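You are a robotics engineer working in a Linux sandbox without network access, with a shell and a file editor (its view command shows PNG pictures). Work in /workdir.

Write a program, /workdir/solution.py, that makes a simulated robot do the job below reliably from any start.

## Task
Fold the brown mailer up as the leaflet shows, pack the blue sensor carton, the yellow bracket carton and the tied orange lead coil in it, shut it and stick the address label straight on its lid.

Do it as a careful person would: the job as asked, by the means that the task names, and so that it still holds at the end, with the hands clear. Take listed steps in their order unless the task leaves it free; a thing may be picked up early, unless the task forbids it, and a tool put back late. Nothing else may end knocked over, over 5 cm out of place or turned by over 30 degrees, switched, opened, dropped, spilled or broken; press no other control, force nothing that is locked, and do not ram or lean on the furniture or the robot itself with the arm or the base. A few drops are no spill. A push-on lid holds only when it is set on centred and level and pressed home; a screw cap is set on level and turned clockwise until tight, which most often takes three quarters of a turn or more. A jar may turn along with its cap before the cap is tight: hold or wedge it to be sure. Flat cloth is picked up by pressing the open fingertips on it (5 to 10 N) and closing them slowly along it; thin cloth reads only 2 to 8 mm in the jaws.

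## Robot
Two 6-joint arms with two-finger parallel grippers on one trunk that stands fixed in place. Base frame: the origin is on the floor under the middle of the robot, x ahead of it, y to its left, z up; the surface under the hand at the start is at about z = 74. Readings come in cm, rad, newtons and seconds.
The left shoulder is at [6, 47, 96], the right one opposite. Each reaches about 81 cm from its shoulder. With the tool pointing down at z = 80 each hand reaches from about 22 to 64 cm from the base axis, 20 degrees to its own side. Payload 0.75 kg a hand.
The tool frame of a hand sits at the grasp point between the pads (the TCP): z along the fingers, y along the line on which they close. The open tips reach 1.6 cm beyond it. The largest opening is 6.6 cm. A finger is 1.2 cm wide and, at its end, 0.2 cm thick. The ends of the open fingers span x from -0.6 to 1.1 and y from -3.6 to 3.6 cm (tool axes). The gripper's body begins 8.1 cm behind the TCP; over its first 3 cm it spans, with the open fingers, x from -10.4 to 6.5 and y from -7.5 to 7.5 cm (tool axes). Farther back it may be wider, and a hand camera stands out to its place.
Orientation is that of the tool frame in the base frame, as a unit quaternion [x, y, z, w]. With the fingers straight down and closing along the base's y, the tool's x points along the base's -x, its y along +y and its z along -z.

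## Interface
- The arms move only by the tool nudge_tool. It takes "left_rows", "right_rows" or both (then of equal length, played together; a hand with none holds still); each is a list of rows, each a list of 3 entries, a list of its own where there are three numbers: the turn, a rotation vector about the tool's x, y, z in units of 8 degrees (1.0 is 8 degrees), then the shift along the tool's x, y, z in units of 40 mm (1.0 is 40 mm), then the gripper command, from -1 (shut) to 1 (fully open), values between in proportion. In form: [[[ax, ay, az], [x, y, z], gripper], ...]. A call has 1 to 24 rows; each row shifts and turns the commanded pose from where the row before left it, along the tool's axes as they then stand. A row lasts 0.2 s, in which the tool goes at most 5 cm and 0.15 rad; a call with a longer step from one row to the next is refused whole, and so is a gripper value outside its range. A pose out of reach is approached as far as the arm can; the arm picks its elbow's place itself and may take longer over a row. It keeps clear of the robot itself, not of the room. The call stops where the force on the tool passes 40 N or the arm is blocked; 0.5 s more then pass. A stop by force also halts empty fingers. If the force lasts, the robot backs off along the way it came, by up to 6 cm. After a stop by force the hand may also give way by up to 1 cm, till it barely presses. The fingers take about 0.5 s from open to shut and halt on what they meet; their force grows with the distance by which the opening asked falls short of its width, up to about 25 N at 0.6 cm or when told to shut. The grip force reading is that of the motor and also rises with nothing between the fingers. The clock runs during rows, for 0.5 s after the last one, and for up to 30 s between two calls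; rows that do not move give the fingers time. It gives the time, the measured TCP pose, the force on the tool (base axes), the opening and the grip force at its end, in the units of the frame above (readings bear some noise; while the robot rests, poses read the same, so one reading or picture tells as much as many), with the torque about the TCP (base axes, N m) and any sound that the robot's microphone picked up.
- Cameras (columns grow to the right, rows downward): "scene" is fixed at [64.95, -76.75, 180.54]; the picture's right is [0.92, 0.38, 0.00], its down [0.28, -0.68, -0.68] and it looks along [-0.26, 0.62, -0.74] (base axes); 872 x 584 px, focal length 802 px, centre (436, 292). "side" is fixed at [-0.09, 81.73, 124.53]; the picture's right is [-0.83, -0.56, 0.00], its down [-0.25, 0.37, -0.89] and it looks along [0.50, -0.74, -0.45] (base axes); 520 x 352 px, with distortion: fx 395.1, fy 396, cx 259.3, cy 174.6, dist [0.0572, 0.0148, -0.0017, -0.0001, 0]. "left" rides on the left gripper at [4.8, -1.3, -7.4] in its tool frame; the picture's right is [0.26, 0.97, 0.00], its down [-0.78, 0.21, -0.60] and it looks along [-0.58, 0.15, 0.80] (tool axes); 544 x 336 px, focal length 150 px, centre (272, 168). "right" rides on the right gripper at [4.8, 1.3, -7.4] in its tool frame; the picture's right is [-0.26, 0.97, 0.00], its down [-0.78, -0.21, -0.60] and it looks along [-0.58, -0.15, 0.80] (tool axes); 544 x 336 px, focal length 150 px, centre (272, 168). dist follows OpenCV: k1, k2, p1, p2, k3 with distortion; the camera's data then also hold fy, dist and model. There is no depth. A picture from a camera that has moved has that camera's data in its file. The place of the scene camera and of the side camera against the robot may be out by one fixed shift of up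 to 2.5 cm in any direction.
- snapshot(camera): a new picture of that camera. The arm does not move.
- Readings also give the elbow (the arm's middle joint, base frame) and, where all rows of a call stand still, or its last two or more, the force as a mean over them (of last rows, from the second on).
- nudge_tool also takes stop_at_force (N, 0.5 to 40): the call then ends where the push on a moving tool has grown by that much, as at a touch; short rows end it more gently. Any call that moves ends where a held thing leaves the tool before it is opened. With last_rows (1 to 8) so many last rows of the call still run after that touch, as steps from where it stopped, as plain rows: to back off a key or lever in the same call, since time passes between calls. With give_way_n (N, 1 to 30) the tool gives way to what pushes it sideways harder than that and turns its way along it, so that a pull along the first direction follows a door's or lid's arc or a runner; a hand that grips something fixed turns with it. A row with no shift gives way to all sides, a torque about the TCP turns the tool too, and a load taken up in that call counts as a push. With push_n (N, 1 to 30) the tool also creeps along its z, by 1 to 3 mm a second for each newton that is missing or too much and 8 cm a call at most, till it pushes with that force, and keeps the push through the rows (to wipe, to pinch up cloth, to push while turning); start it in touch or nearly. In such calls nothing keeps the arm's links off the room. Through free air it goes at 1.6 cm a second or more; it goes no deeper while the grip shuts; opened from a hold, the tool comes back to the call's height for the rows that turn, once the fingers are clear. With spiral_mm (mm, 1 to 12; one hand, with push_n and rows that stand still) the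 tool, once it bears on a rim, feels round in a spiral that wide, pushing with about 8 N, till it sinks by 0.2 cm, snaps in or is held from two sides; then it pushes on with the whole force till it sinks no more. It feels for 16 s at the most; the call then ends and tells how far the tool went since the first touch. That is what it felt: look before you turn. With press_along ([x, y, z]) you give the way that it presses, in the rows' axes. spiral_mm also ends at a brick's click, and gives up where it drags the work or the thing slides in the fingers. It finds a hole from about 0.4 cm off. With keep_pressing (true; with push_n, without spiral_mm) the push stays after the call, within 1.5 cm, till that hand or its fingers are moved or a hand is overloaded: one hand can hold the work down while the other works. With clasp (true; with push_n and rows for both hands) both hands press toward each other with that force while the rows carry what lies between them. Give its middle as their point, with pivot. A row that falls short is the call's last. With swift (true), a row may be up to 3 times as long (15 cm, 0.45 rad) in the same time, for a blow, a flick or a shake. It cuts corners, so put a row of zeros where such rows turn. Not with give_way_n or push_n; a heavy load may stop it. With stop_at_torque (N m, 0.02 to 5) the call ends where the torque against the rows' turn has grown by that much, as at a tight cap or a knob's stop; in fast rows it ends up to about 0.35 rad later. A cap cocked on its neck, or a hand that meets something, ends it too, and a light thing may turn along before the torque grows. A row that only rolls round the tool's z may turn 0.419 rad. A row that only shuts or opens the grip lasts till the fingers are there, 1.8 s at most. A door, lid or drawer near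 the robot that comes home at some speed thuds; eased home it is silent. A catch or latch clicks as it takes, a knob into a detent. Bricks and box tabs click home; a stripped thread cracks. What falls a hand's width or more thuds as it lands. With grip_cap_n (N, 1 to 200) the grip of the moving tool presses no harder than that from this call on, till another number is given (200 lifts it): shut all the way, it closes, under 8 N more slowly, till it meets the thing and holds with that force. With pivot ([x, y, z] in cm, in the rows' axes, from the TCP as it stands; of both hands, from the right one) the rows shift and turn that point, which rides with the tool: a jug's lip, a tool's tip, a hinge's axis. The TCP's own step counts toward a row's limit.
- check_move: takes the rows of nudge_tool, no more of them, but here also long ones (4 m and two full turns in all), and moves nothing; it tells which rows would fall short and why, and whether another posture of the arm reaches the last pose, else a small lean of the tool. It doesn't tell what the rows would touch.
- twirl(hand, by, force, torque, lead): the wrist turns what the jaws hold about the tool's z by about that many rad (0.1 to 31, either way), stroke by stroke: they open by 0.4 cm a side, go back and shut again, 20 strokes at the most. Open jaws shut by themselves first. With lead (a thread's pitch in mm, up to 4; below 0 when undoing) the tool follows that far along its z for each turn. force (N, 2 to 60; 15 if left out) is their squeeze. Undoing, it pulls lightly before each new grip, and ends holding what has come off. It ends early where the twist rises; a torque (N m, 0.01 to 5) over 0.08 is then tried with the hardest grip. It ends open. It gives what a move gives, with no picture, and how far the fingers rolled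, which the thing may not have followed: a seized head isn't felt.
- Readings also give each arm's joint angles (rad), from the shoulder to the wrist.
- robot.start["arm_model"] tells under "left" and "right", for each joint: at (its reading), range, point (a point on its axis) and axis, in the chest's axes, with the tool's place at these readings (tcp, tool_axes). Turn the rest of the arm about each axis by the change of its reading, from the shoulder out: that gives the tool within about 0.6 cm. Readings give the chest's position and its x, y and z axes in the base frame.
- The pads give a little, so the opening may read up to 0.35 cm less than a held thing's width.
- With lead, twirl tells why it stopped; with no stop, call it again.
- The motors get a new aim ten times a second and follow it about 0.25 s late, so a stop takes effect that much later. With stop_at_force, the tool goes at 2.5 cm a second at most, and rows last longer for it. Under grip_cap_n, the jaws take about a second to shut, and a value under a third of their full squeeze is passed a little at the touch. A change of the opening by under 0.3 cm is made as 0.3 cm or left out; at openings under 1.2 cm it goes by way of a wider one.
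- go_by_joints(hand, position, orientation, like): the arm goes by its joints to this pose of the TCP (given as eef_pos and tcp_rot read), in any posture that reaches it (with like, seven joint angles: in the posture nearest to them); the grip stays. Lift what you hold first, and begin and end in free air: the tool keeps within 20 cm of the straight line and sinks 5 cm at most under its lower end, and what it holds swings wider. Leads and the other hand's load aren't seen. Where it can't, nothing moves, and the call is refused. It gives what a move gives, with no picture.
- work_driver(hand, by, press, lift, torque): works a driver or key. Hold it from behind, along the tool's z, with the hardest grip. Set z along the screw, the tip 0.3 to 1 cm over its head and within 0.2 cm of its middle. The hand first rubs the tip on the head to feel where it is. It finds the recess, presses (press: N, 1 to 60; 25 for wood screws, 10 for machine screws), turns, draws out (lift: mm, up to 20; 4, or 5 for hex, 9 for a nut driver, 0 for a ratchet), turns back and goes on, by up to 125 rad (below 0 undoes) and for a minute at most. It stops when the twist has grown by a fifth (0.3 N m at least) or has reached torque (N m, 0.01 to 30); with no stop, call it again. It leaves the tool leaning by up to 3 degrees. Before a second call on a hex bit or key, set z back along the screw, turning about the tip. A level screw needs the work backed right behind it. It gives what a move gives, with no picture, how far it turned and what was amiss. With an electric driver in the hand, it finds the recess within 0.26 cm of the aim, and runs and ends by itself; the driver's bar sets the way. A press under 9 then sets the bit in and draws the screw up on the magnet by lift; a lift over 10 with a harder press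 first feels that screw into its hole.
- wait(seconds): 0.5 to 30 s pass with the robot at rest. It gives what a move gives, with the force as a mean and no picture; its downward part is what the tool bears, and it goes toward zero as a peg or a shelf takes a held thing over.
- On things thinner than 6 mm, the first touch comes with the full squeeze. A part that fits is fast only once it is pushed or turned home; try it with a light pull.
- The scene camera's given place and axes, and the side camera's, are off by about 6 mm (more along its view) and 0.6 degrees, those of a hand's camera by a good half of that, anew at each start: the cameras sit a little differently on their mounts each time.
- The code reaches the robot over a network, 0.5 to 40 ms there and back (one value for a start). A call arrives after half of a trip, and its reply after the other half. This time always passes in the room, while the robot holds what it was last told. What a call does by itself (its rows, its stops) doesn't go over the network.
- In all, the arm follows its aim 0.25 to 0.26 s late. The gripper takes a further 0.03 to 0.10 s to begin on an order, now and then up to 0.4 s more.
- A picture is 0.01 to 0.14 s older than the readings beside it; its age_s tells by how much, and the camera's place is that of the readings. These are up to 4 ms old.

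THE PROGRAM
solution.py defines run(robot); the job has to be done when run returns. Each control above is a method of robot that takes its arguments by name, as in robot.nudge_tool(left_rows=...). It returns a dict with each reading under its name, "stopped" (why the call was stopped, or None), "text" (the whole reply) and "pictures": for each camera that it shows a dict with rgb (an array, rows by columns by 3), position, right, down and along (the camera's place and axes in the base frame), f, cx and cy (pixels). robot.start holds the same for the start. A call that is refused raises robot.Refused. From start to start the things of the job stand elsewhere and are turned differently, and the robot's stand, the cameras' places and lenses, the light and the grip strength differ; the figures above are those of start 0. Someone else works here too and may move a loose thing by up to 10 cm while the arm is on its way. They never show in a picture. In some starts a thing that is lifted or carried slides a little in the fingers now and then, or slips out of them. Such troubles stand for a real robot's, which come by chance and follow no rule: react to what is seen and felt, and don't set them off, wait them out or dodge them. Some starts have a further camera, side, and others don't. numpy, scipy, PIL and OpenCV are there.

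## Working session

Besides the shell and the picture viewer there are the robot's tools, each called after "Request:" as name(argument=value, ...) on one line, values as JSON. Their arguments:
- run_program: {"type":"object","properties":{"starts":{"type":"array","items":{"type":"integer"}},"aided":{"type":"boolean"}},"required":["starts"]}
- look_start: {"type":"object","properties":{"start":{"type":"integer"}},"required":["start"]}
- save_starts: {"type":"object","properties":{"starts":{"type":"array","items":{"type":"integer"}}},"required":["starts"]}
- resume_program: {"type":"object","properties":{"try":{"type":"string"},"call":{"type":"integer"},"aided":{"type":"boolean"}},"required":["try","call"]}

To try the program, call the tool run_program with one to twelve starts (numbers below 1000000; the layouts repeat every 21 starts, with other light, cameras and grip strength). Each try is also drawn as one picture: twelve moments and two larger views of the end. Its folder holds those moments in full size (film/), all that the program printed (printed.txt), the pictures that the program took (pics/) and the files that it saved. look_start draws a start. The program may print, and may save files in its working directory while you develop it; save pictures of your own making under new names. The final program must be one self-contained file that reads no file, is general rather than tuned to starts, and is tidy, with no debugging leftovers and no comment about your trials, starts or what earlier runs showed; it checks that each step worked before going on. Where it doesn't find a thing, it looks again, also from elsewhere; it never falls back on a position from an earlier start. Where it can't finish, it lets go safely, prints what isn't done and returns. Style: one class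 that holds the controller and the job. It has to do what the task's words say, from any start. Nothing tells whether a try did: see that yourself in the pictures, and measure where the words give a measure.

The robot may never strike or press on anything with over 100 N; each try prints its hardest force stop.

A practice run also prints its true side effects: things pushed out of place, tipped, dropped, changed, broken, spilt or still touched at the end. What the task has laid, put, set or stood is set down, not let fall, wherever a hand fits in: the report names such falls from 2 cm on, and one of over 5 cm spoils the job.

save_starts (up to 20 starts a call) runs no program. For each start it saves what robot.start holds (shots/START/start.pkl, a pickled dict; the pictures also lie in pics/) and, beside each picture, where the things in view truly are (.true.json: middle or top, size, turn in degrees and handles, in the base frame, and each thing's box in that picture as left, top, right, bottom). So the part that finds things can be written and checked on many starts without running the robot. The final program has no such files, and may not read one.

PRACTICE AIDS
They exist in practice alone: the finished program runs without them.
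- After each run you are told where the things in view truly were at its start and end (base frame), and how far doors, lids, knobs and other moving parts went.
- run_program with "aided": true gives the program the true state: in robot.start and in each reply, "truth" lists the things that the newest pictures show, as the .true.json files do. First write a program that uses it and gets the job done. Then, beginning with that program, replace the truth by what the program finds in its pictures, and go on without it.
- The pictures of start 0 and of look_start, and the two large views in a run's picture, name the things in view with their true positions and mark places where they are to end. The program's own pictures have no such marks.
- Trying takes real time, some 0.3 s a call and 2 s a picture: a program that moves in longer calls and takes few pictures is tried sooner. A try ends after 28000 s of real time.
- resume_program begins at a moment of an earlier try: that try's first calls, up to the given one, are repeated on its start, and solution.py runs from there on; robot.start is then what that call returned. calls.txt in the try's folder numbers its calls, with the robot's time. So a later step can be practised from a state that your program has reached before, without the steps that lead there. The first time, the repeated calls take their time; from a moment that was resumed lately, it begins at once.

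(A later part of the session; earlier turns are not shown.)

```bash
cd /workdir/src; wc -l *.py; cat p0.py p1.py
```

```text
   58 dev.py
   49 dry.py
    8 mk.py
    9 off.py
  132 p0.py
  149 p1.py
  231 p2.py
  152 p3.py
    7 reach.py
   26 t1.py
    5 t2.py
   20 tips.py
   11 x1.py
   18 x2.py
  875 total
"""Fold a die-cut mailer, pack it, shut it and label it, with two arms and their hand cameras.

Lengths are in cm, forces in N, and angles in degrees unless they are joint readings or estimator
states. The job is written in the mailer's frame: origin under the middle of its floor, u to the
right, v toward the lid, z up. A hand, like a side of the mailer, is -1 (left) or +1 (right).
"""
import cv2
import numpy as np
from scipy.ndimage import map_coordinates
from scipy.spatial.transform import Rotation

LEFT, RIGHT = -1, 1
NAME = {LEFT: 'left', RIGHT: 'right'}
U, V, UP = np.eye(3)
BENCH_Z = 74.0

# Arm: shoulders, links, joint ranges (rad) and joint stiffness (N m / rad).
SHOULDER = {LEFT: np.array([6., 47., 96.]), RIGHT: np.array([6., -47., 96.])}
UPPER_ARM, FOREARM, WRIST = np.array([5.955, 0., 30.]), 30., 19.97
JOINT_LOW = np.array([-3.0, -1.78, .07, -3.0, .15, -3.0])
JOINT_HIGH = np.array([3.0, 1.19, 3.07, 3.0, 2.16, 3.0])
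STIFFNESS = np.array([43., 265., 227., 78., 37., 10.4])
OPEN, TIP = 6.6, 1.6

# An open fingertip's corner (tool axes); in the left camera, the two borders that leave it and their normals (px).
FINGER_CORNER = np.array([.85, 3.36, TIP])
FINGER_BORDERS = {-1: [[(-30, 3), (-.1, -1)], [(-.8, 13), (1, .06)]], 1: [[(27, 14), (.46, -.89)], [(-5, 11), (-.91, -.42)]]}

# Die-cut: for each panel its parent, a point on its crease, the crease's axis and its outline.
CARD = .3
PANELS = {
    'floor': (None, None, None, [(-9.32, -5.65), (9.32, -5.65), (9.32, 5.65), (-9.32, 5.65)]),
    'front': ('floor', (0, -5.65), -U, [(-9, -11.36), (-1, -11.36), (-.7, -10.65), (0, -10.35), (.7, -10.65),
                                        (1, -11.36), (9, -11.36), (9, -5.65), (-9, -5.65)]),
    'back': ('floor', (0, 5.65), U, [(-9, 5.65), (9, 5.65), (9, 11.45), (-9, 11.45)]),
    'lid': ('back', (0, 11.45), U, [(-8.2, 11.45), (8.2, 11.45), (8.2, 22.42), (-8.2, 22.42)]),
    'tuck': ('lid', (0, 22.42), U, [(-7.7, 22.42), (7.7, 22.42), (7.7, 26), (7.3, 27.1), (6.1, 27.7),
                                    (-6.1, 27.7), (-7.3, 27.1), (-7.7, 26)]),
}
SIDE_PANELS = {
    'front ear': ('front', 9, [(9, -11.2), (11.6, -11), (14, -9.6), (14, -6.3), (13.7, -5.9), (9, -5.9)]),
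    'back ear': ('back', 9, [(9, 5.9), (13.7, 5.9), (14, 6.3), (14, 9.6), (11.6, 11), (9, 11.2)]),
    'outer': ('floor', 9.32, [(9.32, -5.65), (15.13, -5.65), (15.13, 5.65), (9.32, 5.65)]),
    'ridge': ('outer', 15.13, [(15.13, -5.35), (15.81, -5.35), (15.81, 5.35), (15.13, 5.35)]),
    'inner': ('ridge', 15.81, [(15.81, -5.35), (21.25, -5.05), (21.25, -4), (21.65, -3.8), (21.65, -2.2),
                               (21.25, -2), (21.25, 2), (21.65, 2.2), (21.65, 3.8), (21.25, 4), (21.25, 5.05),
                               (15.81, 5.35)]),
    'wing': ('lid', 8.2, [(8.2, 11.5), (9.6, 12), (10.75, 13), (11.9, 14.5), (13, 16.3), (13, 19.9), (8.2, 21.8)]),
}
PANELS.update({(name, s): ((parent, s) if parent in SIDE_PANELS else parent, (s * crease, 0), -s * V,
                           [(s * u, v) for u, v in outline[::s]])
               for s in NAME for name, (parent, crease, outline) in SIDE_PANELS.items()})

# Estimator state: per hand 6 joint offsets, 3 of base shift and 6 of camera mount; then a twist of
# the camera that holds for one picture only, the mailer's x, y and yaw, and its crease angles.
HAND_STATE = {LEFT: np.arange(15), RIGHT: np.arange(15, 30)}
WOBBLE, PLACE = np.arange(30, 36), np.arange(36, 39)
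CREASE = {name: 38 + i for i, name in enumerate(PANELS) if i}
HAND_SPREAD = [.035] * 6 + [.5] * 3 + [.3] * 3 + [.007] * 3
WOBBLE_SPREAD = [.1] * 3 + [.005] * 3


def unit(v):
    return np.asarray(v, float) / np.linalg.norm(v)


def spin(axis, rad=1.):
    """The matrix of a turn by the rotation vector axis * rad."""
    return cv2.Rodrigues(np.asarray(axis, float) * rad)[0]


def turn(axis, degrees):
    return spin(axis, np.radians(degrees))


def wrap(rad):
    return (rad + np.pi) % (2 * np.pi) - np.pi


def tool(camera_side, lean=0., toward=0.):
    """Tool axes: fingers down with the camera at that bearing, then the tips leant toward a bearing."""
    return turn(turn(UP, toward) @ -V, lean) @ turn(UP, camera_side) @ np.diag([1., -1., -1.])


def inward(hand, lean, camera_side=-90., toward=180.):
    """Tool axes for a hand that leans in from its own side; bearings are the right hand's, mirrored for the left."""
    return tool(90 + hand * (camera_side - 90), lean, 90 + hand * (toward - 90))


def forward(hand, q):
    """TCP, tool axes, and each joint's axis and a point on it."""
    point, frame, axes, points = SHOULDER[hand], np.eye(3), [], []
    links = (0 * UP, UPPER_ARM, FOREARM * UP, 0 * UP, 0 * UP, WRIST * UP)
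    for angle, axis, link in zip(q, (UP, V, V, UP, V, UP), links):
        axes.append(frame @ axis)
        points.append(point)
        frame = frame @ spin(axis, angle)
        point = point + frame @ link
    return point, frame, np.array(axes), np.array(points)


def inverse(hand, point, frame):
    """Joint angles for a TCP pose, elbow up; beyond reach, those of the stretched arm."""
    wrist = point - WRIST * frame[:, 2] - SHOULDER[hand]
    out, far, upper = np.hypot(*wrist[:2]), np.linalg.norm(wrist), np.linalg.norm(UPPER_ARM)
    waist = np.arctan2(wrist[1], wrist[0])
    first = np.arctan2(out, wrist[2]) - np.arccos(min((upper ** 2 + far ** 2 - FOREARM ** 2) / (2 * upper * far), 1))
    second = np.arctan2(out - upper * np.sin(first), wrist[2] - upper * np.cos(first)) % (2 * np.pi)
    shoulder = first - np.arctan2(UPPER_ARM[0], UPPER_ARM[2])
    rest = (spin(UP, waist) @ spin(V, second)).T @ frame
    return np.array([waist, shoulder, second - shoulder, np.arctan2(rest[1, 2], rest[0, 2]),
                     np.arccos(np.clip(rest[2, 2], -1, 1)), np.arctan2(rest[2, 1], -rest[2, 0])])


class MailerJob:
    """The arms' controller, the estimator of the mailer's state, and the job itself."""

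    def __init__(self, robot):
        self.robot, self.last = robot, robot.start
        self.state = np.zeros(39 + len(CREASE))
        self.cover = np.diag(np.square(HAND_SPREAD * 2 + WOBBLE_SPREAD + [0.] * (3 + len(CREASE))) + 1e-6)
        self.command, self.aim, self.gap, self.force, self.heading, self.lag, self.mount = ({} for _ in range(7))
        for hand in NAME:
            point, frame = self.command[hand] = self.reading(hand)
            place, axes = self.stated_camera(self.last['pictures'][NAME[hand]])
            self.mount[hand] = frame.T @ (place - point), frame.T @ axes
            self.aim[hand], self.force[hand] = self.joints(hand), np.zeros(3)
            self.gap[hand] = min(self.opening(hand), OPEN)
            self.heading[hand], self.lag[hand] = np.zeros(6), np.zeros((2, 6))
        self.cast = {}
        self.tips = []  #D
        self.bench_edge = 33.

    # ------------------------------------------------------------------ arms

    def reading(self, hand):
        return (np.array(self.last[NAME[hand] + '_eef_pos'], float),
                Rotation.from_quat(self.last[NAME[hand] + '_tcp_rot']).as_matrix())

    def joints(self, hand):
        return inverse(hand, *self.reading(hand))

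    def opening(self, hand):
        return self.last[NAME[hand] + '_finger_gap']

    def mailer_frame(self, state=None):
        x, y, yaw = (self.state if state is None else state)[PLACE]
        return np.array([x, y, BENCH_Z]), spin(UP, yaw)

    def local(self, point):
        origin, axes = self.mailer_frame()
        return (np.asarray(point, float) - origin) @ axes

    def world(self, point):
        origin, axes = self.mailer_frame()
        return origin + np.asarray(point, float) @ axes.T

    def pose(self, hand, q=None):
        """The calibrated TCP pose in the mailer's frame, as read or at the joint readings q."""
        error = self.state[HAND_STATE[hand]]
        point, frame = forward(hand, (self.joints(hand) if q is None else q) + error[:6])[:2]
        return self.local(point + error[6:9]), self.mailer_frame()[1].T @ frame

    def solve(self, hand, point, frame):
        """The joint readings for a TCP pose in the mailer's frame, or None where it is out of reach."""
        error = self.state[HAND_STATE[hand]]
        q = inverse(hand, self.world(point) - error[6:9], self.mailer_frame()[1] @ frame)
        reached = q[2] > .25 and (q - error[:6] > JOINT_LOW).all() and (q - error[:6] < JOINT_HIGH).all()
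        return q - error[:6] if reached else None

    def tip(self, hand, finger=0):
        """Where a fingertip (+1 or -1 along the tool's y, 0 between the two) is."""
        point, frame = self.pose(hand)
        return point + frame @ [0, finger * self.opening(hand) / 2, TIP]

    def felt(self, hand):
        return np.array(self.last[NAME[hand] + '_force']) @ self.mailer_frame()[1]

    def settle(self, hand):
        """Plan on from where the hand is, not from where it was sent."""
        self.aim[hand] = self.joints(hand)

    def swing_and_roll(self, hand, point, frame):
        """The tool's lean as a rotation vector, and its roll, unwrapped about the wrist's middle."""
        axis = np.cross(frame[:, 2], UP)
        swing = axis / (np.linalg.norm(axis) + 1e-9) * np.arccos(np.clip(-frame[2, 2], -1, 1))
        side = spin(swing).T @ frame[:, 0]
        home = self.local(SHOULDER[hand]) - (point - WRIST * frame[:, 2])
        middle = np.arctan2(home[1], home[0])
        return np.r_[swing, middle + wrap(np.arctan2(side[1], side[0]) - middle)]

    def trace(self, hand, ways, step):
        """Cut way points into rows of (joint readings, opening, force).

        A way point may give: p, the place of a fingertip; finger, which one; R, the tool's axes; gap;
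        F, the force to bear on the work; step, the longest step; rows, the least number of rows.
        """
        rows = [(self.aim[hand], self.gap[hand], self.force[hand])]
        for way in ways:
            q, gap, force = rows[-1]
            point, frame = self.pose(hand, q)
            lever = np.array([0, way.get('finger', 0) / 2, 0])
            start = point + frame @ (lever * gap + TIP * UP)
            end, end_frame = np.array(way.get('p', start), float), way.get('R', frame)
            end_gap, end_force = way.get('gap', gap), np.array(way.get('F', force), float)
            attitude = self.swing_and_roll(hand, start, frame)
            change = self.swing_and_roll(hand, end, end_frame) - attitude
            count = int(np.ceil(max(way.get('rows', 1), np.linalg.norm(end - start) / way.get('step', step),
                                    np.linalg.norm(change) / .125, abs(end_gap - gap) / 1.7)))
            for t in np.arange(1, count + 1) / count:
                *swing, roll = attitude + t * change
                frame, width = spin(swing) @ tool(np.degrees(roll)), gap + t * (end_gap - gap)
                q = self.solve(hand, start + t * (end - start) - frame @ (lever * width + TIP * UP), frame)
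                if q is None or np.abs(q - rows[-1][0]).max() > 1:
                    self.log('unreachable', hand, way, t, rows[-1][0])  #D
                    raise RuntimeError(f'the {NAME[hand]} hand cannot reach where it has to')
                rows.append((q, width, force + t * (end_force - force)))
        return rows[1:]

    @staticmethod
    def friction(hand, q, torque):
        """How far (rad) each joint trails its command; it grows with the load on the joint."""
        reach = forward(hand, q)[1][:2, 2] @ [np.cos(q[0]), np.sin(q[0])]
        elbow = 3.45 * np.sin(q[1] + q[2]) + .72 * reach
        shoulder = elbow + 5.7 * np.sin(q[1]) + 1.14 * np.cos(q[1])
        return np.array([5.5, .2 + 2 * abs(shoulder - torque[1]), 6 + .8 * abs(elbow - torque[2]), 2, 2.2, 5]) / 1000

    def compensate(self, hand, rows):
        """The poses to command so that the soft joints follow the rows and bear their forces."""
        mark, run, poses = self.joints(hand), np.zeros(6), [(*self.command[hand], 0)]
        for q, gap, force in rows:
            moved = np.abs(q - mark) > .001
            heading = np.where(moved, np.sign(q - mark), self.heading[hand])
            run = run * (heading == self.heading[hand]) + np.abs(q - mark) * moved
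            mark, self.heading[hand] = np.where(moved, q, mark), heading
            point, _, axes, points = forward(hand, q)
            torque = np.cross(axes, point - points) @ self.mailer_frame()[1] @ force / 100
            learnt = (self.lag[hand][0] * (1 + heading) + self.lag[hand][1] * (1 - heading)) / 2
            lead = learnt + heading * self.friction(hand, q, torque) + torque / STIFFNESS
            poses.append((*forward(hand, q + lead)[:2], gap))
        return poses, run

    def move(self, ways, step=3., free=True, **options):
        """Move one hand or both, {hand: way points}; in free air the joints' lag is learnt. True if not stopped."""
        traces = {hand: self.trace(hand, way if isinstance(way, list) else [way], step) for hand, way in ways.items()}
        count = max(map(len, traces.values()))
        poses, runs, rows, sent = {}, {}, {hand: [] for hand in ways}, {hand: [] for hand in ways}
        for hand, trace in traces.items():
            poses[hand], runs[hand] = self.compensate(hand, [trace[((i + 1) * len(trace) - 1) // count] for i in range(count)])
            self.aim[hand], self.gap[hand], self.force[hand] = trace[-1]
        for i in range(count):
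            steps = {hand: (p[i + 1][0] - p[i][0], Rotation.from_matrix(p[i][1].T @ p[i + 1][1]).as_rotvec())
                     for hand, p in poses.items()}
            parts = 1 + int(max(max(np.linalg.norm(a) / 4.8, np.linalg.norm(b) / .145) for a, b in steps.values()))
            for hand, (shift, twist) in steps.items():
                point, frame, _ = poses[hand][i]
                grip = float(np.clip(2 * poses[hand][i + 1][2] / OPEN - 1, -1, 1))
                for _ in range(parts):
                    rows[hand].append([(np.degrees(twist) / 8 / parts).tolist(), (shift @ frame / 4 / parts).tolist(), grip])
                    point, frame = point + shift / parts, frame @ spin(twist / parts)
                    sent[hand].append((point, frame))
        for i in range(0, len(rows[hand]), 24):
            self.last = self.robot.nudge_tool(**{NAME[h] + '_rows': r[i:i + 24] for h, r in rows.items()}, **options)
            self.heard()  #D
            if self.last['stopped'] or any('reach' in key for key in self.last):
                self.log('!!!', self.last['stopped'], [(k, v) for k, v in self.last.items() if 'reach' in k])  #D
                for hand in ways:
                    self.command[hand], self.force[hand] = self.reading(hand), np.zeros(3)
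                    self.settle(hand)
                return False
            self.command.update({hand: sent[hand][i:i + 24][-1] for hand in ways})
        for hand in ways:
            if free and not self.force[hand].any():
                miss = np.clip(self.aim[hand] - self.joints(hand), -.01, .01) * (runs[hand] > .01)
                self.lag[hand] += miss * (.45 + .15 * np.outer([1, -1], self.heading[hand]))
        return True

    def go(self, hand, p=None, R=None, free=True, **way):
        """Move one hand to one way point."""
        way.update({key: value for key, value in (('p', p), ('R', R)) if value is not None})
        return self.move({hand: way}, free=free)
```

```bash
cd /workdir/src; cat p2.py
```

```text
    # ------------------------------------------------------------------ seeing the mailer

    @staticmethod
    def stated_camera(picture):
        a, _, b = np.linalg.svd(np.array([picture['right'], picture['down'], picture['along']], float).T)
        return np.array(picture['position'], float), a @ b

    def snap(self, hand):
        """A hand camera's picture, with its joint readings and its warmth (red over blue) against the bench's."""
        view = dict(self.robot.snapshot(camera=NAME[hand])['pictures'][NAME[hand]])
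        return self.prepare(hand, view)

    def prepare(self, hand, view):
        place, axes = self.stated_camera(view)
        frame = axes @ self.mount[hand][1].T
        view['hand'], view['q'] = hand, inverse(hand, place - frame @ self.mount[hand][0], frame)
        red, green, blue = np.log(cv2.GaussianBlur(view['rgb'].astype('f4'), (0, 0), .8) + 12).transpose(2, 0, 1)
        warm, view['green'], view['light'] = red - blue, green - (red + blue) / 2, green
        if hand not in self.cast:
            bench = (warm < -.03) & (warm > -.45) & (green > 4.5)
            self.cast[hand] = np.median(warm[bench]) + .2, np.median(green[bench])
        view['warm'], view['light'] = warm - self.cast[hand][0], green - self.cast[hand][1]
        return view

    def camera(self, view, state):
        """The calibrated place and axes of a view's camera, and the twist that each of its states gives it."""
        hand = view['hand']
        error, wobble = state[HAND_STATE[hand]], state[WOBBLE]
        point, frame, axes, points = forward(hand, view['q'] + error[:6])
        place = point + error[6:9] + frame @ (self.mount[hand][0] + error[9:12]) + wobble[:3]
        sight = spin(wobble[3:]) @ frame @ spin(error[12:]) @ self.mount[hand][1]
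        none, base = np.zeros((3, 3)), np.eye(3)
        twists = np.block([[axes, np.cross(points + error[6:9], axes)], [none, base], [none, frame.T],
                           [frame.T, np.cross(place, frame.T)], [none, base], [base, np.cross(place, base)]])
        return place, sight, twists

    def project(self, view, points, state=None):
        """Pixels and depths of points given in the base frame."""
        place, sight, _ = self.camera(view, self.state if state is None else state)
        seen = (points - place) @ sight
        return seen[..., :2] / np.maximum(seen[..., 2:], .5) * view['f'] + [view['cx'] - .5, view['cy'] - .5], seen[..., 2]

    def on_plane(self, view, pixels, height=0.):
        """Where the rays of pixels meet a level plane at that height over the bench (base frame)."""
        place, sight, _ = self.camera(view, self.state)
        flat = (np.asarray(pixels, float) - [view['cx'] - .5, view['cy'] - .5]) / view['f']
        rays = np.concatenate([flat, np.ones_like(flat[..., :1])], -1) @ sight.T
        return place + rays * (BENCH_Z + height - place[2]) / np.minimum(rays[..., 2:], -1e-3)

    def panels(self, state):
        """For each panel the turn and shift that take its flat outline to the base frame."""
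        origin, axes = self.mailer_frame(state)
        placed = {'floor': (axes, origin + UP * CARD / 2)}
        for name, index in CREASE.items():
            parent, crease, axis, _ = PANELS[name]
            frame, shift = placed[parent]
            own = frame @ spin(axis, state[index])
            placed[name] = own, shift + (frame - own)[:, :2] @ crease
        return placed

    def angle(self, name):
        return np.degrees(self.state[CREASE[name]])

    def on_panel(self, name, u, v, off=0.):
        """A point of a panel, given in the flat blank, as it stands now (mailer's frame)."""
        frame, shift = self.panels(self.state)[name]
        return self.local(frame @ [u, v, off] + shift)

    def expect(self, angles=(), spread=15., shift=0., yaw=0.):
        """Tell the estimator which creases have been worked, and how far the mailer may have slid."""
        for name, angle in dict(angles).items():
            self.state[CREASE[name]] = np.radians(angle)
            self.cover[CREASE[name]] = self.cover[:, CREASE[name]] = 0
            self.cover[CREASE[name], CREASE[name]] = np.radians(spread) ** 2
        self.cover[PLACE, PLACE] += np.square([shift, shift, np.radians(yaw)])

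    def silhouette(self, view, state, scale=1):
        place, sight, _ = self.camera(view, state)
        mask = np.zeros(np.array(view['warm'].shape) // scale, 'u1')
        for name, (frame, shift) in self.panels(state).items():
            seen = (np.array(PANELS[name][3]) @ frame[:, :2].T + shift - place) @ sight
            if seen[:, 2].max() > 2:
                pixels = seen[:, :2] / np.maximum(seen[:, 2:], 1) * view['f'] + [view['cx'], view['cy']]
                cv2.fillPoly(mask, [np.round((pixels / scale - .5) * 8).astype('i4')], 1, shift=3)
        return mask

    def card_votes(self, view):
        """Per pixel: +1 for card, -1 for what cannot hide card, 0 for the robot and the room's floor."""
        warm, light = view['warm'], view['light']
        card = (warm > .17) & (warm < .95) & (np.abs(view['green'] - .05) < .13)
        other = ((warm < -.1) & (light > -.8)) | (light > .2)
        rows, columns = np.indices(warm.shape)
        bench = self.on_plane(view, np.dstack([columns, rows]))[..., 0] > self.bench_edge + 1
        return np.where(card, 1. * bench, -1. * other).astype('f4')

    def align(self, view, state):
        """Coarse search: vary the uncertain states until the silhouette covers the most card."""
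        votes = cv2.resize(self.card_votes(view), None, fx=.5, fy=.5, interpolation=cv2.INTER_AREA)
        spread = np.sqrt(np.diag(self.cover))
        slack = np.sqrt(np.diag(self.cover)[HAND_STATE[view['hand']][3]])
        spread[PLACE] = np.hypot(spread[PLACE], np.array([70, 70, 1.5]) * slack * (slack > .025))
        loose = [i for i in PLACE if spread[i] > (.02 if i == PLACE[2] else .3)] + [i for i in CREASE.values() if spread[i] > .08]

        def merit(trial):
            return (votes[self.silhouette(view, trial, 2) > 0].sum()
                    - 2 * np.square((trial - self.state)[loose] / spread[loose]).sum())

        best = merit(state)
        for reach in (1., .5, .25, .25, .12):
            for index in loose:
                for trial in state + np.outer(np.array([-3, -2, -1, 1, 2, 3]) * reach * spread[index], np.arange(len(state)) == index):
                    gain = merit(trial)
                    if gain > best:
                        best, state = gain, trial
        return state

    def rim(self, state):
        """Points along all panels' edges, their outward normals, their panels' normals, and the creases that move them."""
        points, normals, faces, moved = [], [], [], []
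        for name, (frame, shift) in self.panels(state).items():
            chain, outline = np.zeros(len(state), bool), np.array(PANELS[name][3], float)
            while name in CREASE:
                chain[CREASE[name]], name = True, PANELS[name][0]
            for a, b in zip(outline, np.roll(outline, -1, 0)):
                length = np.linalg.norm(b - a)
                if length > 1.2:
                    along = np.arange(.3, length - .29, .4)[:, None] / length
                    points.append((a + (b - a) * along) @ frame[:, :2].T + shift)
                    normals += [frame @ [b[1] - a[1], a[0] - b[0], 0] / length] * len(along)
                    faces += [frame[:, 2]] * len(along)
                    moved += [chain] * len(along)
        return np.vstack(points), np.array(normals), np.array(faces), np.array(moved)

    def edges(self, view, state, reach):
        """Match the model's silhouette to the picture's: the misses (px) and their gradients over the state."""
        place, sight, twists = self.camera(view, state)
        points, normals, faces, moved = self.rim(state)
        to_eye = place - points
        facing = np.sign((to_eye * faces).sum(1)) * np.where((to_eye * normals).sum(1) > 0, 0, 1)
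        points = points + faces * facing[:, None] * CARD / 2
        pixels, depth = self.project(view, points, state)
        along = self.project(view, points + .05 * np.cross(faces, normals), state)[0] - pixels
        out = along[:, ::-1] * [1, -1] / (np.linalg.norm(along, axis=1)[:, None] + 1e-9)
        out *= np.sign((out * (self.project(view, points + .05 * normals, state)[0] - pixels)).sum(1))[:, None]
        mask = self.silhouette(view, state)

        def read(image, offsets, order=1):
            at = pixels[:, None] + out[:, None] * offsets[..., None]
            return map_coordinates(image, [at[..., 1], at[..., 0]], order=order, cval=np.nan if order else 1)

        offsets = np.arange(-reach - 1, reach + 1.01, .25)
        profile = read(view['warm'], offsets)
        drop = np.nan_to_num(profile[:, :-8] - profile[:, 8:])
        miss = offsets[4:-4][drop.argmax(1)]
        beyond = miss[:, None] + 2.5
        warm, light = read(view['warm'], beyond)[:, 0], read(view['light'], beyond)[:, 0]
        wanted = (depth > 3) & ~read(mask, np.array([2.5, 4.5]), 0).any(1)
        found = (wanted & (drop.max(1) > .12) & (read(view['warm'], beyond - 5)[:, 0] > .12)
                 & (((warm < -.06) & (light > -.9)) | ((light > .1) & (warm < .2))))
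        seen = (points - place) @ sight
        pull = np.c_[out, -(out * seen[:, :2]).sum(1) / np.maximum(depth, 1)] @ sight.T * (view['f'] / np.maximum(depth, 1))[:, None]
        wrench = np.c_[np.cross(points, pull), pull]
        gradient = np.zeros((len(points), len(state)))
        gradient[:, np.r_[HAND_STATE[view['hand']], WOBBLE]] = -wrench @ twists.T
        gradient[:, PLACE] = np.c_[pull[:, :2], np.cross(points - self.mailer_frame(state)[0], pull)[:, 2]]
        placed = self.panels(state)
        for name, index in CREASE.items():
            frame, shift = placed[name]
            axis, point = frame @ PANELS[name][2], frame[:, :2] @ PANELS[name][1] + shift
            gradient[:, index] = wrench @ np.r_[axis, np.cross(point, axis)] * moved[:, index]
        self.dbg = pixels[wanted], (pixels + out * miss[:, None])[found]  #D
        return miss[found], gradient[found]

    def absorb(self, view):
        """Update the estimate from one view (an iterated Kalman step). False, and no change, if it does not fit."""
        self.state[WOBBLE], self.cover[WOBBLE], self.cover[:, WOBBLE] = 0, 0, 0
        self.cover[WOBBLE, WOBBLE] = np.square(WOBBLE_SPREAD)
        prior, state = np.linalg.inv(self.cover), self.align(view, self.state.copy())
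        for reach in (12, 8, 6, 4, 3, 2, 2):
            miss, gradient = self.edges(view, state, reach)
            if len(miss) < 25:
                self.seen(view, state, miss, False)  #D
                return False
            change = np.zeros(len(state))
            for _ in range(5):
                weight = 1 / (1 + np.square((miss - gradient @ change) / max(.6, reach / 4)))
                information = prior + gradient.T * weight @ gradient
                change = np.linalg.solve(information, gradient.T * weight @ miss + prior @ (self.state - state))
            state = state + change
        votes = self.card_votes(view)[self.silhouette(view, state) > 0]
        fits = np.median(np.abs(miss)) < .7 and (votes < 0).sum() < .08 * (votes > 0).sum()
        self.seen(view, state, miss, fits)  #D
        if fits:
            self.state, self.cover = state, np.linalg.inv(information)
        return fits

    def sight_fingertips(self, view):
        """Pin the camera's mount by the corners of the open fingers, where they stand out clearly."""
        hand = view['hand']
        place, sight, twists = self.camera(view, self.state)
        error = self.state[HAND_STATE[hand]]
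        point, frame = forward(hand, view['q'] + error[:6])[:2]
        shifts = np.mgrid[-13:13.1:.5, -13:13.1:.5].reshape(2, -1).T
        for side, borders in FINGER_BORDERS.items():
            corner = point + error[6:9] + frame @ (FINGER_CORNER * [1, -hand * side, 1])
            contrast = []
            for along, out in np.array(borders) * [-hand, 1]:
                line = (self.project(view, corner)[0] + shifts)[:, None] + np.linspace(.1, 1, 10)[:, None] * along
                bright, dark = (map_coordinates(view['light'], (line + k * out).T[::-1], order=1) for k in (1, -1))
                contrast.append(np.maximum(bright - dark, 0).mean(0))
            best = np.prod(contrast, 0).argmax()
            if min(c[best] for c in contrast) > .3:
                seen = (corner - place) @ sight
                pull = np.c_[np.eye(2), -seen[:2] / seen[2]] @ sight.T * view['f'] / seen[2]
                gradient = np.zeros((2, len(self.state)))
                gradient[:, HAND_STATE[hand][9:]] = -np.c_[np.cross(corner, pull), pull] @ twists[9:15].T
                self.tips.append((hand, side, self.project(view, corner)[0] + shifts[best], corner))  #D
                gain = self.cover @ gradient.T @ np.linalg.inv(gradient @ self.cover @ gradient.T + np.eye(2) * .5)
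                self.state, self.cover = self.state + gain @ shifts[best], self.cover - gain @ gradient @ self.cover
                place, sight, twists = self.camera(view, self.state)
                error = self.state[HAND_STATE[hand]]
                point, frame = forward(hand, view['q'] + error[:6])[:2]

    def look(self, *hands):
        return sum([self.absorb(self.snap(hand)) for hand in hands])

    @staticmethod
    def gaze(target, distance, frame):
        """A way point from which the hand's camera has the target in the clear part of its picture."""
        return dict(p=np.asarray(target, float) - frame @ [3.5, 0, distance], R=frame, gap=OPEN, F=[0, 0, 0])
```

```bash
cd /workdir/src; cat p3.py dev.py x2.py mk.py
```

```text
    # ------------------------------------------------------------------ basic skills

    def calibrate(self):
        """Look at the flat blank from several postures, to learn where the hands truly are."""
        for u, v, distance, side, lean in ((13, 6, 20, 90, 5), (14, 8, 20, 0, 10), (6, 8, 16, -90, 25), (2, 0, 20, -90, 45)):
            self.move({hand: self.gaze([hand * u, v, 0], distance, inward(hand, lean, side)) for hand in NAME})
            for hand in NAME:
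                view = self.snap(hand)
                self.sight_fingertips(view)
                self.absorb(view)

    def land(self, hand, p, finger=0):
        """Lower a fingertip from just above p until something bears it."""
        for depth in (.4, .8, 1.2, 1.6):
            self.go(hand, np.subtract(p, depth * UP), finger=finger, step=.4, free=False)
            if self.tip(hand, finger)[2] > p[2] - depth + .2:
                break
        self.rep('land', hand, finger=finger)  #D
        self.settle(hand)

    def hold(self, hand, u, v, frame, gap, force=22.):
        """Pin the card to the bench with the fingertips."""
        self.move({hand: [dict(p=[u, v, max(self.tip(hand)[2], 7)], R=frame, gap=gap), dict(p=[u, v, 2.5]),
                          dict(p=[u, v, 1], step=.8)]})
        self.land(hand, [u, v, CARD])
        self.go(hand, F=-force * UP, rows=2)

    def rise(self, hand, height=9.):
        """Ease off, and draw the tool back along itself to that height."""
        self.settle(hand)
        tip, along = self.tip(hand), self.pose(hand)[1][:, 2]
        self.move({hand: [dict(F=[0, 0, 0], rows=2), dict(p=tip + along * min((height - tip[2]) / min(along[2], -.5), 0))]})

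    def bear_on(self, hand, spot, lean, force):
        """Slide the outer fingertip inward over the bench until the card at that spot stops it."""
        out, spot = hand * U, np.array([*spot, 0.])
        way = dict(finger=-hand, gap=OPEN, R=inward(hand, lean))
        self.move({hand: [dict(way, p=spot + 1.2 * out + 4 * UP), dict(way, p=spot + 1.2 * out + .7 * UP, step=1.2)]})
        self.land(hand, spot + 1.2 * out, -hand)
        self.move({hand: [dict(way, F=-2 * UP), dict(way, p=self.tip(hand, -hand) - 1.2 * out, F=-2 * UP - force * out, rows=4)],
                   -hand: dict(F=self.force[-hand] + .6 * force * out, rows=5)})
        self.rep('bear', hand, finger=-hand)  #D
        self.settle(hand)
        return self.tip(hand, -hand)

    def ease(self, hand, back):
        """Take the push off a finger and off the hand that holds against it, then draw it back."""
        self.settle(hand)
        self.move({hand: [dict(F=[0, 0, 0], rows=2), dict(p=self.tip(hand) + back, step=1.5)],
                   -hand: [dict(F=self.force[-hand] * UP, rows=2), dict(rows=3)]}, free=False)

    def lever(self, hand, hinge, out, angle, push, lift, along=0 * U):
        """Carry the outer fingertip up round a crease, bearing toward it with push and round it with lift."""
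        side, hold = np.cross(out, UP), self.force[-hand] * UP
        for _ in range(3):
            self.settle(hand)
            arm = self.tip(hand, -hand) - hinge
            now, radius = np.arctan2(arm[2], arm @ out), np.hypot(arm[2], arm @ out)
            self.log('   lever %.0f r %.1f' % (np.degrees(now), radius), self.tip(hand, -hand), self.felt(hand).round())  #D
            if np.degrees(now) > angle - 8:
                break
            turns = np.linspace(now, min(now + .55, np.radians(angle)), 6)[1:]
            rays = [(np.cos(a) * out + np.sin(a) * UP, np.cos(a) * UP - np.sin(a) * out) for a in turns]
            forces = [along - push * ray + lift * round_ for ray, round_ in rays]
            self.move({hand: [dict(p=hinge + side * (arm @ side) + radius * ray, finger=-hand, F=force)
                              for (ray, _), force in zip(rays, forces)],
                       -hand: [dict(F=hold - .6 * force * (U + V)) for force in forces]}, free=False)

    def poke(self, hand, spot, length, angle=58., force=8.):
        """Raise a flap that lies flat: push on its free edge, and carry the edge up by friction."""
        out = hand * U
        self.lever(hand, self.bear_on(hand, spot, 20, force) - length * out, out, angle, force, 1.5)
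        self.ease(hand, 3.5 * out + .3 * UP)

    def hook(self, hand, end, angle):
        """Raise the front (-1) or back (+1) wall by the root of its bent ear."""
        self.go(hand, [hand * 15, end * 10.2, 1.2], inward(hand, 48), finger=-hand, step=2)
        root = self.bear_on(hand, (hand * 9.3, end * 10.2), 48, 5)
        self.lever(hand, np.array([0, end * 5.65, root[2]]), end * V, angle, 0, 5, -5 * hand * U)
        self.peek('hooked')  #D
        self.settle(hand)
        self.move({hand: dict(p=[root[0], end * 9.6, 2.4], finger=-hand, F=[0, 0, 0], rows=3),
                   -hand: dict(F=self.force[-hand] * UP, rows=3)}, free=False)
        self.go(hand, [hand * 16, end * 9.6, 3], finger=-hand, step=2)

    def shift_to(self, hand, x, y):
        """Slide the mailer over the bench under the hand that holds its floor."""
        self.settle(hand)
        self.go(hand, F=-8 * UP, rows=2)
        for _ in range(2):
            start, way = self.tip(hand), self.local([x, y, BENCH_Z])
            if np.linalg.norm(way) > .8:
                self.go(hand, start + way, F=-8 * UP + 3 * unit(way), step=1.2)
                self.settle(hand)
                moved = self.tip(hand) - start
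                self.state[PLACE[:2]] = self.world(moved)[:2]
                self.expect(shift=.3 + .1 * np.linalg.norm(moved), yaw=1 + .3 * np.linalg.norm(moved))

    def inspect(self, hand, target, lean=40., distance=13.):
        self.move({hand: self.gaze(target, distance, inward(hand, lean))})
        return self.look(hand)

    # ------------------------------------------------------------------ walls and ears

    @staticmethod
    def round_wall(end, u, radius, angle):
        """A point that has turned with the front (-1) or back (+1) wall, at that radius from its crease."""
        return np.array([u, end * (5.65 + radius * np.cos(np.radians(angle))), CARD / 2 + radius * np.sin(np.radians(angle))])

    def swing_back(self, steps):
        """Push the back wall over by its lid, with the shut left fingers as a peg; steps are (angle, u, lean)."""
        ways = [dict(p=self.round_wall(1, u, 13, angle), R=inward(LEFT, lean), gap=0) for angle, u, lean in steps]
        self.move({LEFT: ways[0]})
        self.move({LEFT: ways[1:]}, step=2, free=False)
        self.rep('swung', LEFT)  #D
        self.peek('swung')  #D

    def raise_back(self):
        start = self.angle('back') - 10
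        self.swing_back([(start, -16, 52), (start + 1, -11.5, 55), (start + 12, -11, 62)] + [(a, -10.5, 68) for a in (45, 60, 75, 90)])
        self.move({LEFT: [dict(p=self.round_wall(1, u, 13, a)) for a, u in ((70, -10.5), (50, -10.5), (35, -11), (35, -17))]})

    def crease_back(self):
        start = self.angle('back') - 17
        self.swing_back([(start, -17, 68), (start, -10.5, 68)] + [(a, -10, 68) for a in (55, 70, 85, 100, 115)]
                        + [(130, -9, 60), (145, -8, 50), (160, -7, 40), (170, -7, 36), (176, -7, 36)])
        self.move({LEFT: [dict(p=self.round_wall(1, u, 13, a), R=inward(LEFT, lean)) for a, u, lean in (
            (160, -7, 40), (145, -8, 50), (130, -9, 60), (110, -10, 68), (90, -10, 68), (72, -10, 68), (72, -18, 68))]})

    def crease_front(self):
        frame = tool(-115, 32, 65)
        self.move({LEFT: [dict(p=[-14, -9, 10], R=frame, gap=0), dict(p=[2.5, -12.4, 8]), dict(p=[2.5, -12.4, 1.3], step=2)]})
        arc = [self.round_wall(-1, 2.5, 4.5, a) for a in (*range(40, 170, 15), 172)]
        self.move({LEFT: [dict(p=p) for p in [[2.5, -10.4, 1.7]] + arc] + [dict(F=-6 * UP, rows=2)]}, step=1.2, free=False)
        self.rep('front', LEFT)  #D
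        self.peek('front')  #D
        self.move({LEFT: [dict(p=p, F=[0, 0, 0]) for p in arc[-2:1:-1]] + [dict(p=[2.5, -9.5, 8]), dict(p=[-12, -9.5, 11])]})

    def fold_ear(self, hand, end):
        """Push an ear in round its upright crease, far enough that it springs back to nearly square."""
        def beside(radius, angle):
            a = np.radians(angle)
            return [hand * (9 + radius * np.cos(a)), end * (5.65 - radius * np.sin(a)), 2.3]

        frame = inward(hand, 52, -105, 168 if end > 0 else 180)
        self.move({hand: [dict(p=[hand * 17, end * 8.5, 5], R=frame, gap=0), dict(p=beside(4, -35), step=2)]})
        arc = [beside(r, a) for r, a in ((3.5, -10), (3.4, 15), (3.5, 40), (3.7, 65), (3.9, 90), (4.1, 112), (4.3, 132), (4.4, 148))]
        self.move({hand: [dict(p=p, rows=2) for p in arc]}, free=False)
        self.rep('ear', hand)  #D
        self.peek('ear')  #D
        self.move({hand: [dict(p=arc[-3]), dict(p=[hand * 12, end * 2.2, 2.6]), dict(p=[hand * 17, end * 2.2, 5])]}, step=2)

    # dev harness
    def log(self,*a):
        with open('log.txt','a') as f: f.write(' '.join(str(x) for x in a)+'\n')
    def heard(self):
        s=[v for k,v in self.last.items() if 'sound' in k or 'hear' in k]
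        if s: self.log('   SOUND',self.robot.n,s)
    def short(self,n): return n if isinstance(n,str) else n[0].replace('front ','f').replace('back ','b')+'LR'[n[1]>0]
    def true_state(self):
        th={t['name']:t for t in self.robot.truth};m=th.get('brown mailer');ang={}
        for n in CREASE:
            k=n if isinstance(n,str) else NAME[n[1]]+' '+n[0]
            k=k.replace('outer','outer wall').replace('inner','inner wall').replace('ridge','wall top').replace('wing','lid wing').replace('tuck','tuck flap')
            if k in('front','back'):k+=' wall'
            if 'brown mailer '+k in th: ang[n]=th['brown mailer '+k]['now']
        return m,ang
    def tell(self,tag=''):
        m,ang=self.true_state()
        if m: self.log(f' #{self.robot.n} pic{self.robot.pics} {tag} TRUE',m['centre'][:2],m['yaw'],'tilt %s'%m['tilt'] if m['tilt'] else '',' '.join(f'{self.short(n)}={a:.0f}' for n,a in ang.items() if abs(a)>1.5))
    def peek(self,tag='',cam='scene'):
        self.robot.snapshot(camera=cam);self.tell(tag)
    def seen(self,view,state,miss,fits):
        m,ang=self.true_state();im=cv2.resize(np.ascontiguousarray(view['rgb'][...,::-1]),None,fx=2,fy=2,interpolation=cv2.INTER_CUBIC)
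        for P,c in zip(self.dbg,((0,0,255),(0,255,0))):
            for p in P: cv2.circle(im,tuple(int(x) for x in np.clip(p*2+1,-99,2000)),1,c,-1)
        os.makedirs('fit',exist_ok=True);cv2.imwrite('fit/%03d.jpg'%self.robot.pics,im)
        e=state[PLACE]*[1,1,180/np.pi]
        self.log(f' look pic{self.robot.pics} {NAME[view["hand"]][0]}','ok' if fits else 'BAD',len(miss),'%.2f'%(np.median(np.abs(miss)) if len(miss) else 9),e.round(1),('err %s'%(e-[*m['centre'][:2],m['yaw']]).round(1)) if m else '',
            ' '.join(f'{self.short(n)}={np.degrees(state[i]):.0f}'+(f'({ang[n]:.0f})' if n in ang else '') for n,i in CREASE.items() if abs(state[i])>.06 or abs(ang.get(n,0))>3))
    def rep(self,tag,*hands,finger=0):
        for h in hands:
            self.log(f'  {self.robot.n} t={self.last["time"]:.0f} {tag} {NAME[h][0]} tip',self.tip(h,finger).round(1),'err',(self.pose(h)[0]-self.pose(h,self.aim[h])[0]).round(1),'F',self.felt(h).round(0),'gap',self.opening(h))
    def cheat(self):
        m,ang=self.true_state();self.state[PLACE]=[*m['centre'][:2],np.radians(m['yaw'])]
    def ck(self,name):
        d={k:v for k,v in self.__dict__.items() if k not in('robot','last','dbg')}
        pickle.dump((self.robot.n,self.robot.pics,d),open(f'ck_{name}.pkl','wb'));self.log('== ck',name,self.robot.n,'t=%.0f'%self.last['time'])

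import os,pickle,base64,zlib,traceback
np.set_printoptions(precision=2,suppress=True,linewidth=200)
class Rec:
    def __init__(s,r):
        s._r=r;s.start=r.start;s.Refused=r.Refused;s._f=open('rec.pkl','wb');s.n=0;s.pics=0;s.truth=r.start.get('truth',[])
    def __getattr__(s,n):
        def f(**kw):
            out=getattr(s._r,n)(**kw);s.n+=1
            if out.get('pictures'): s.pics+=1;s.truth=out.get('truth',[])
            pickle.dump((s.n,n,kw,{k:v for k,v in out.items() if k!='pictures'}),s._f);s._f.flush();return out
        return f
def run(robot):
    r=Rec(robot)
    if RESUME:
        b=MailerJob.__new__(MailerJob);r.n,r.pics,d=pickle.loads(zlib.decompress(base64.b64decode(RESUME)));b.__dict__.update(d);b.robot=r
        b.last=robot.start if 'left_eef_pos' in robot.start else r.wait(seconds=.5)
    else: b=MailerJob(r)
    try: experiment(b)
    except Exception: b.log(traceback.format_exc()[-900:])
    b.log('end t=%.0f calls %d'%(b.last['time'],r.n))
def flap_hold(b,hand): b.hold(hand,hand*19.5,0,inward(hand,7,180),OPEN,18)
def experiment(b,x=41):
    b.rise(RIGHT,3);b.hold(RIGHT,1,-2.6,inward(RIGHT,30,0),4.5)
    b.raise_back();b.expect({'back':47},shift=.5,yaw=2);b.inspect(LEFT,[-10,8,4]);b.ck('b90')
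    b.shift_to(RIGHT,x,4);b.rise(RIGHT);b.go(RIGHT,[19,-2,12],inward(RIGHT,7,180));b.inspect(LEFT,[-10,6,3]);flap_hold(b,RIGHT);b.ck('b90s')
    b.crease_back();b.expect({'back':87},shift=.5,yaw=2);b.inspect(LEFT,[-10,2,3]);b.ck('back');b.peek()
    b.rise(RIGHT,12);b.go(RIGHT,[12,-4,10],inward(RIGHT,30,0));b.hold(RIGHT,0,-2.4,inward(RIGHT,30,0),4.5)
    b.expect(shift=.3,yaw=1);b.inspect(LEFT,[-10,-5,0])
    b.poke(LEFT,(-14,-7.9),5)
    b.expect({('front ear',LEFT):22},shift=.5,yaw=2);b.inspect(LEFT,[-10,-5,0]);b.ck('fear')
    if b.angle(('front ear',LEFT))<15: return
    b.hook(LEFT,-1,62)
    b.expect({('front ear',LEFT):30,'front':25},shift=.5,yaw=2);b.inspect(LEFT,[-10,-5,0]);b.ck('fhook')
    b.rise(RIGHT);b.go(RIGHT,[19,-3,12],inward(RIGHT,7,180));flap_hold(b,RIGHT)
    b.crease_front();b.expect({'front':87},shift=.5,yaw=2);b.inspect(LEFT,[-10,0,2]);b.ck('front')
    for end,n in((1,'back ear'),(-1,'front ear')):
        b.fold_ear(LEFT,end);b.expect({(n,LEFT):76},shift=.3,yaw=1);b.expect({'back':b.angle('back'),'front':b.angle('front')},6)
    b.inspect(LEFT,[-10,0,2]);b.ck('ears');b.peek()
# mk.py exp.py [run_prefix ckname]
import sys,glob,base64,zlib,pickle
src=''.join(open(f).read() for f in sorted(glob.glob('/workdir/src/p[0-9].py')))+open('/workdir/src/dev.py').read()
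res=''
if len(sys.argv)>2:
    f=glob.glob(f'/workdir/runs/{sys.argv[2]}*/ck_{sys.argv[3]}.pkl')[0];raw=open(f,'rb').read();res=base64.b64encode(zlib.compress(raw)).decode();print(f,'call',pickle.loads(raw)[0])
open('/workdir/solution.py','w').write(src+f'RESUME={res!r}\n'+open(sys.argv[1]).read())
compile(open('/workdir/solution.py').read(),'s','exec')
```

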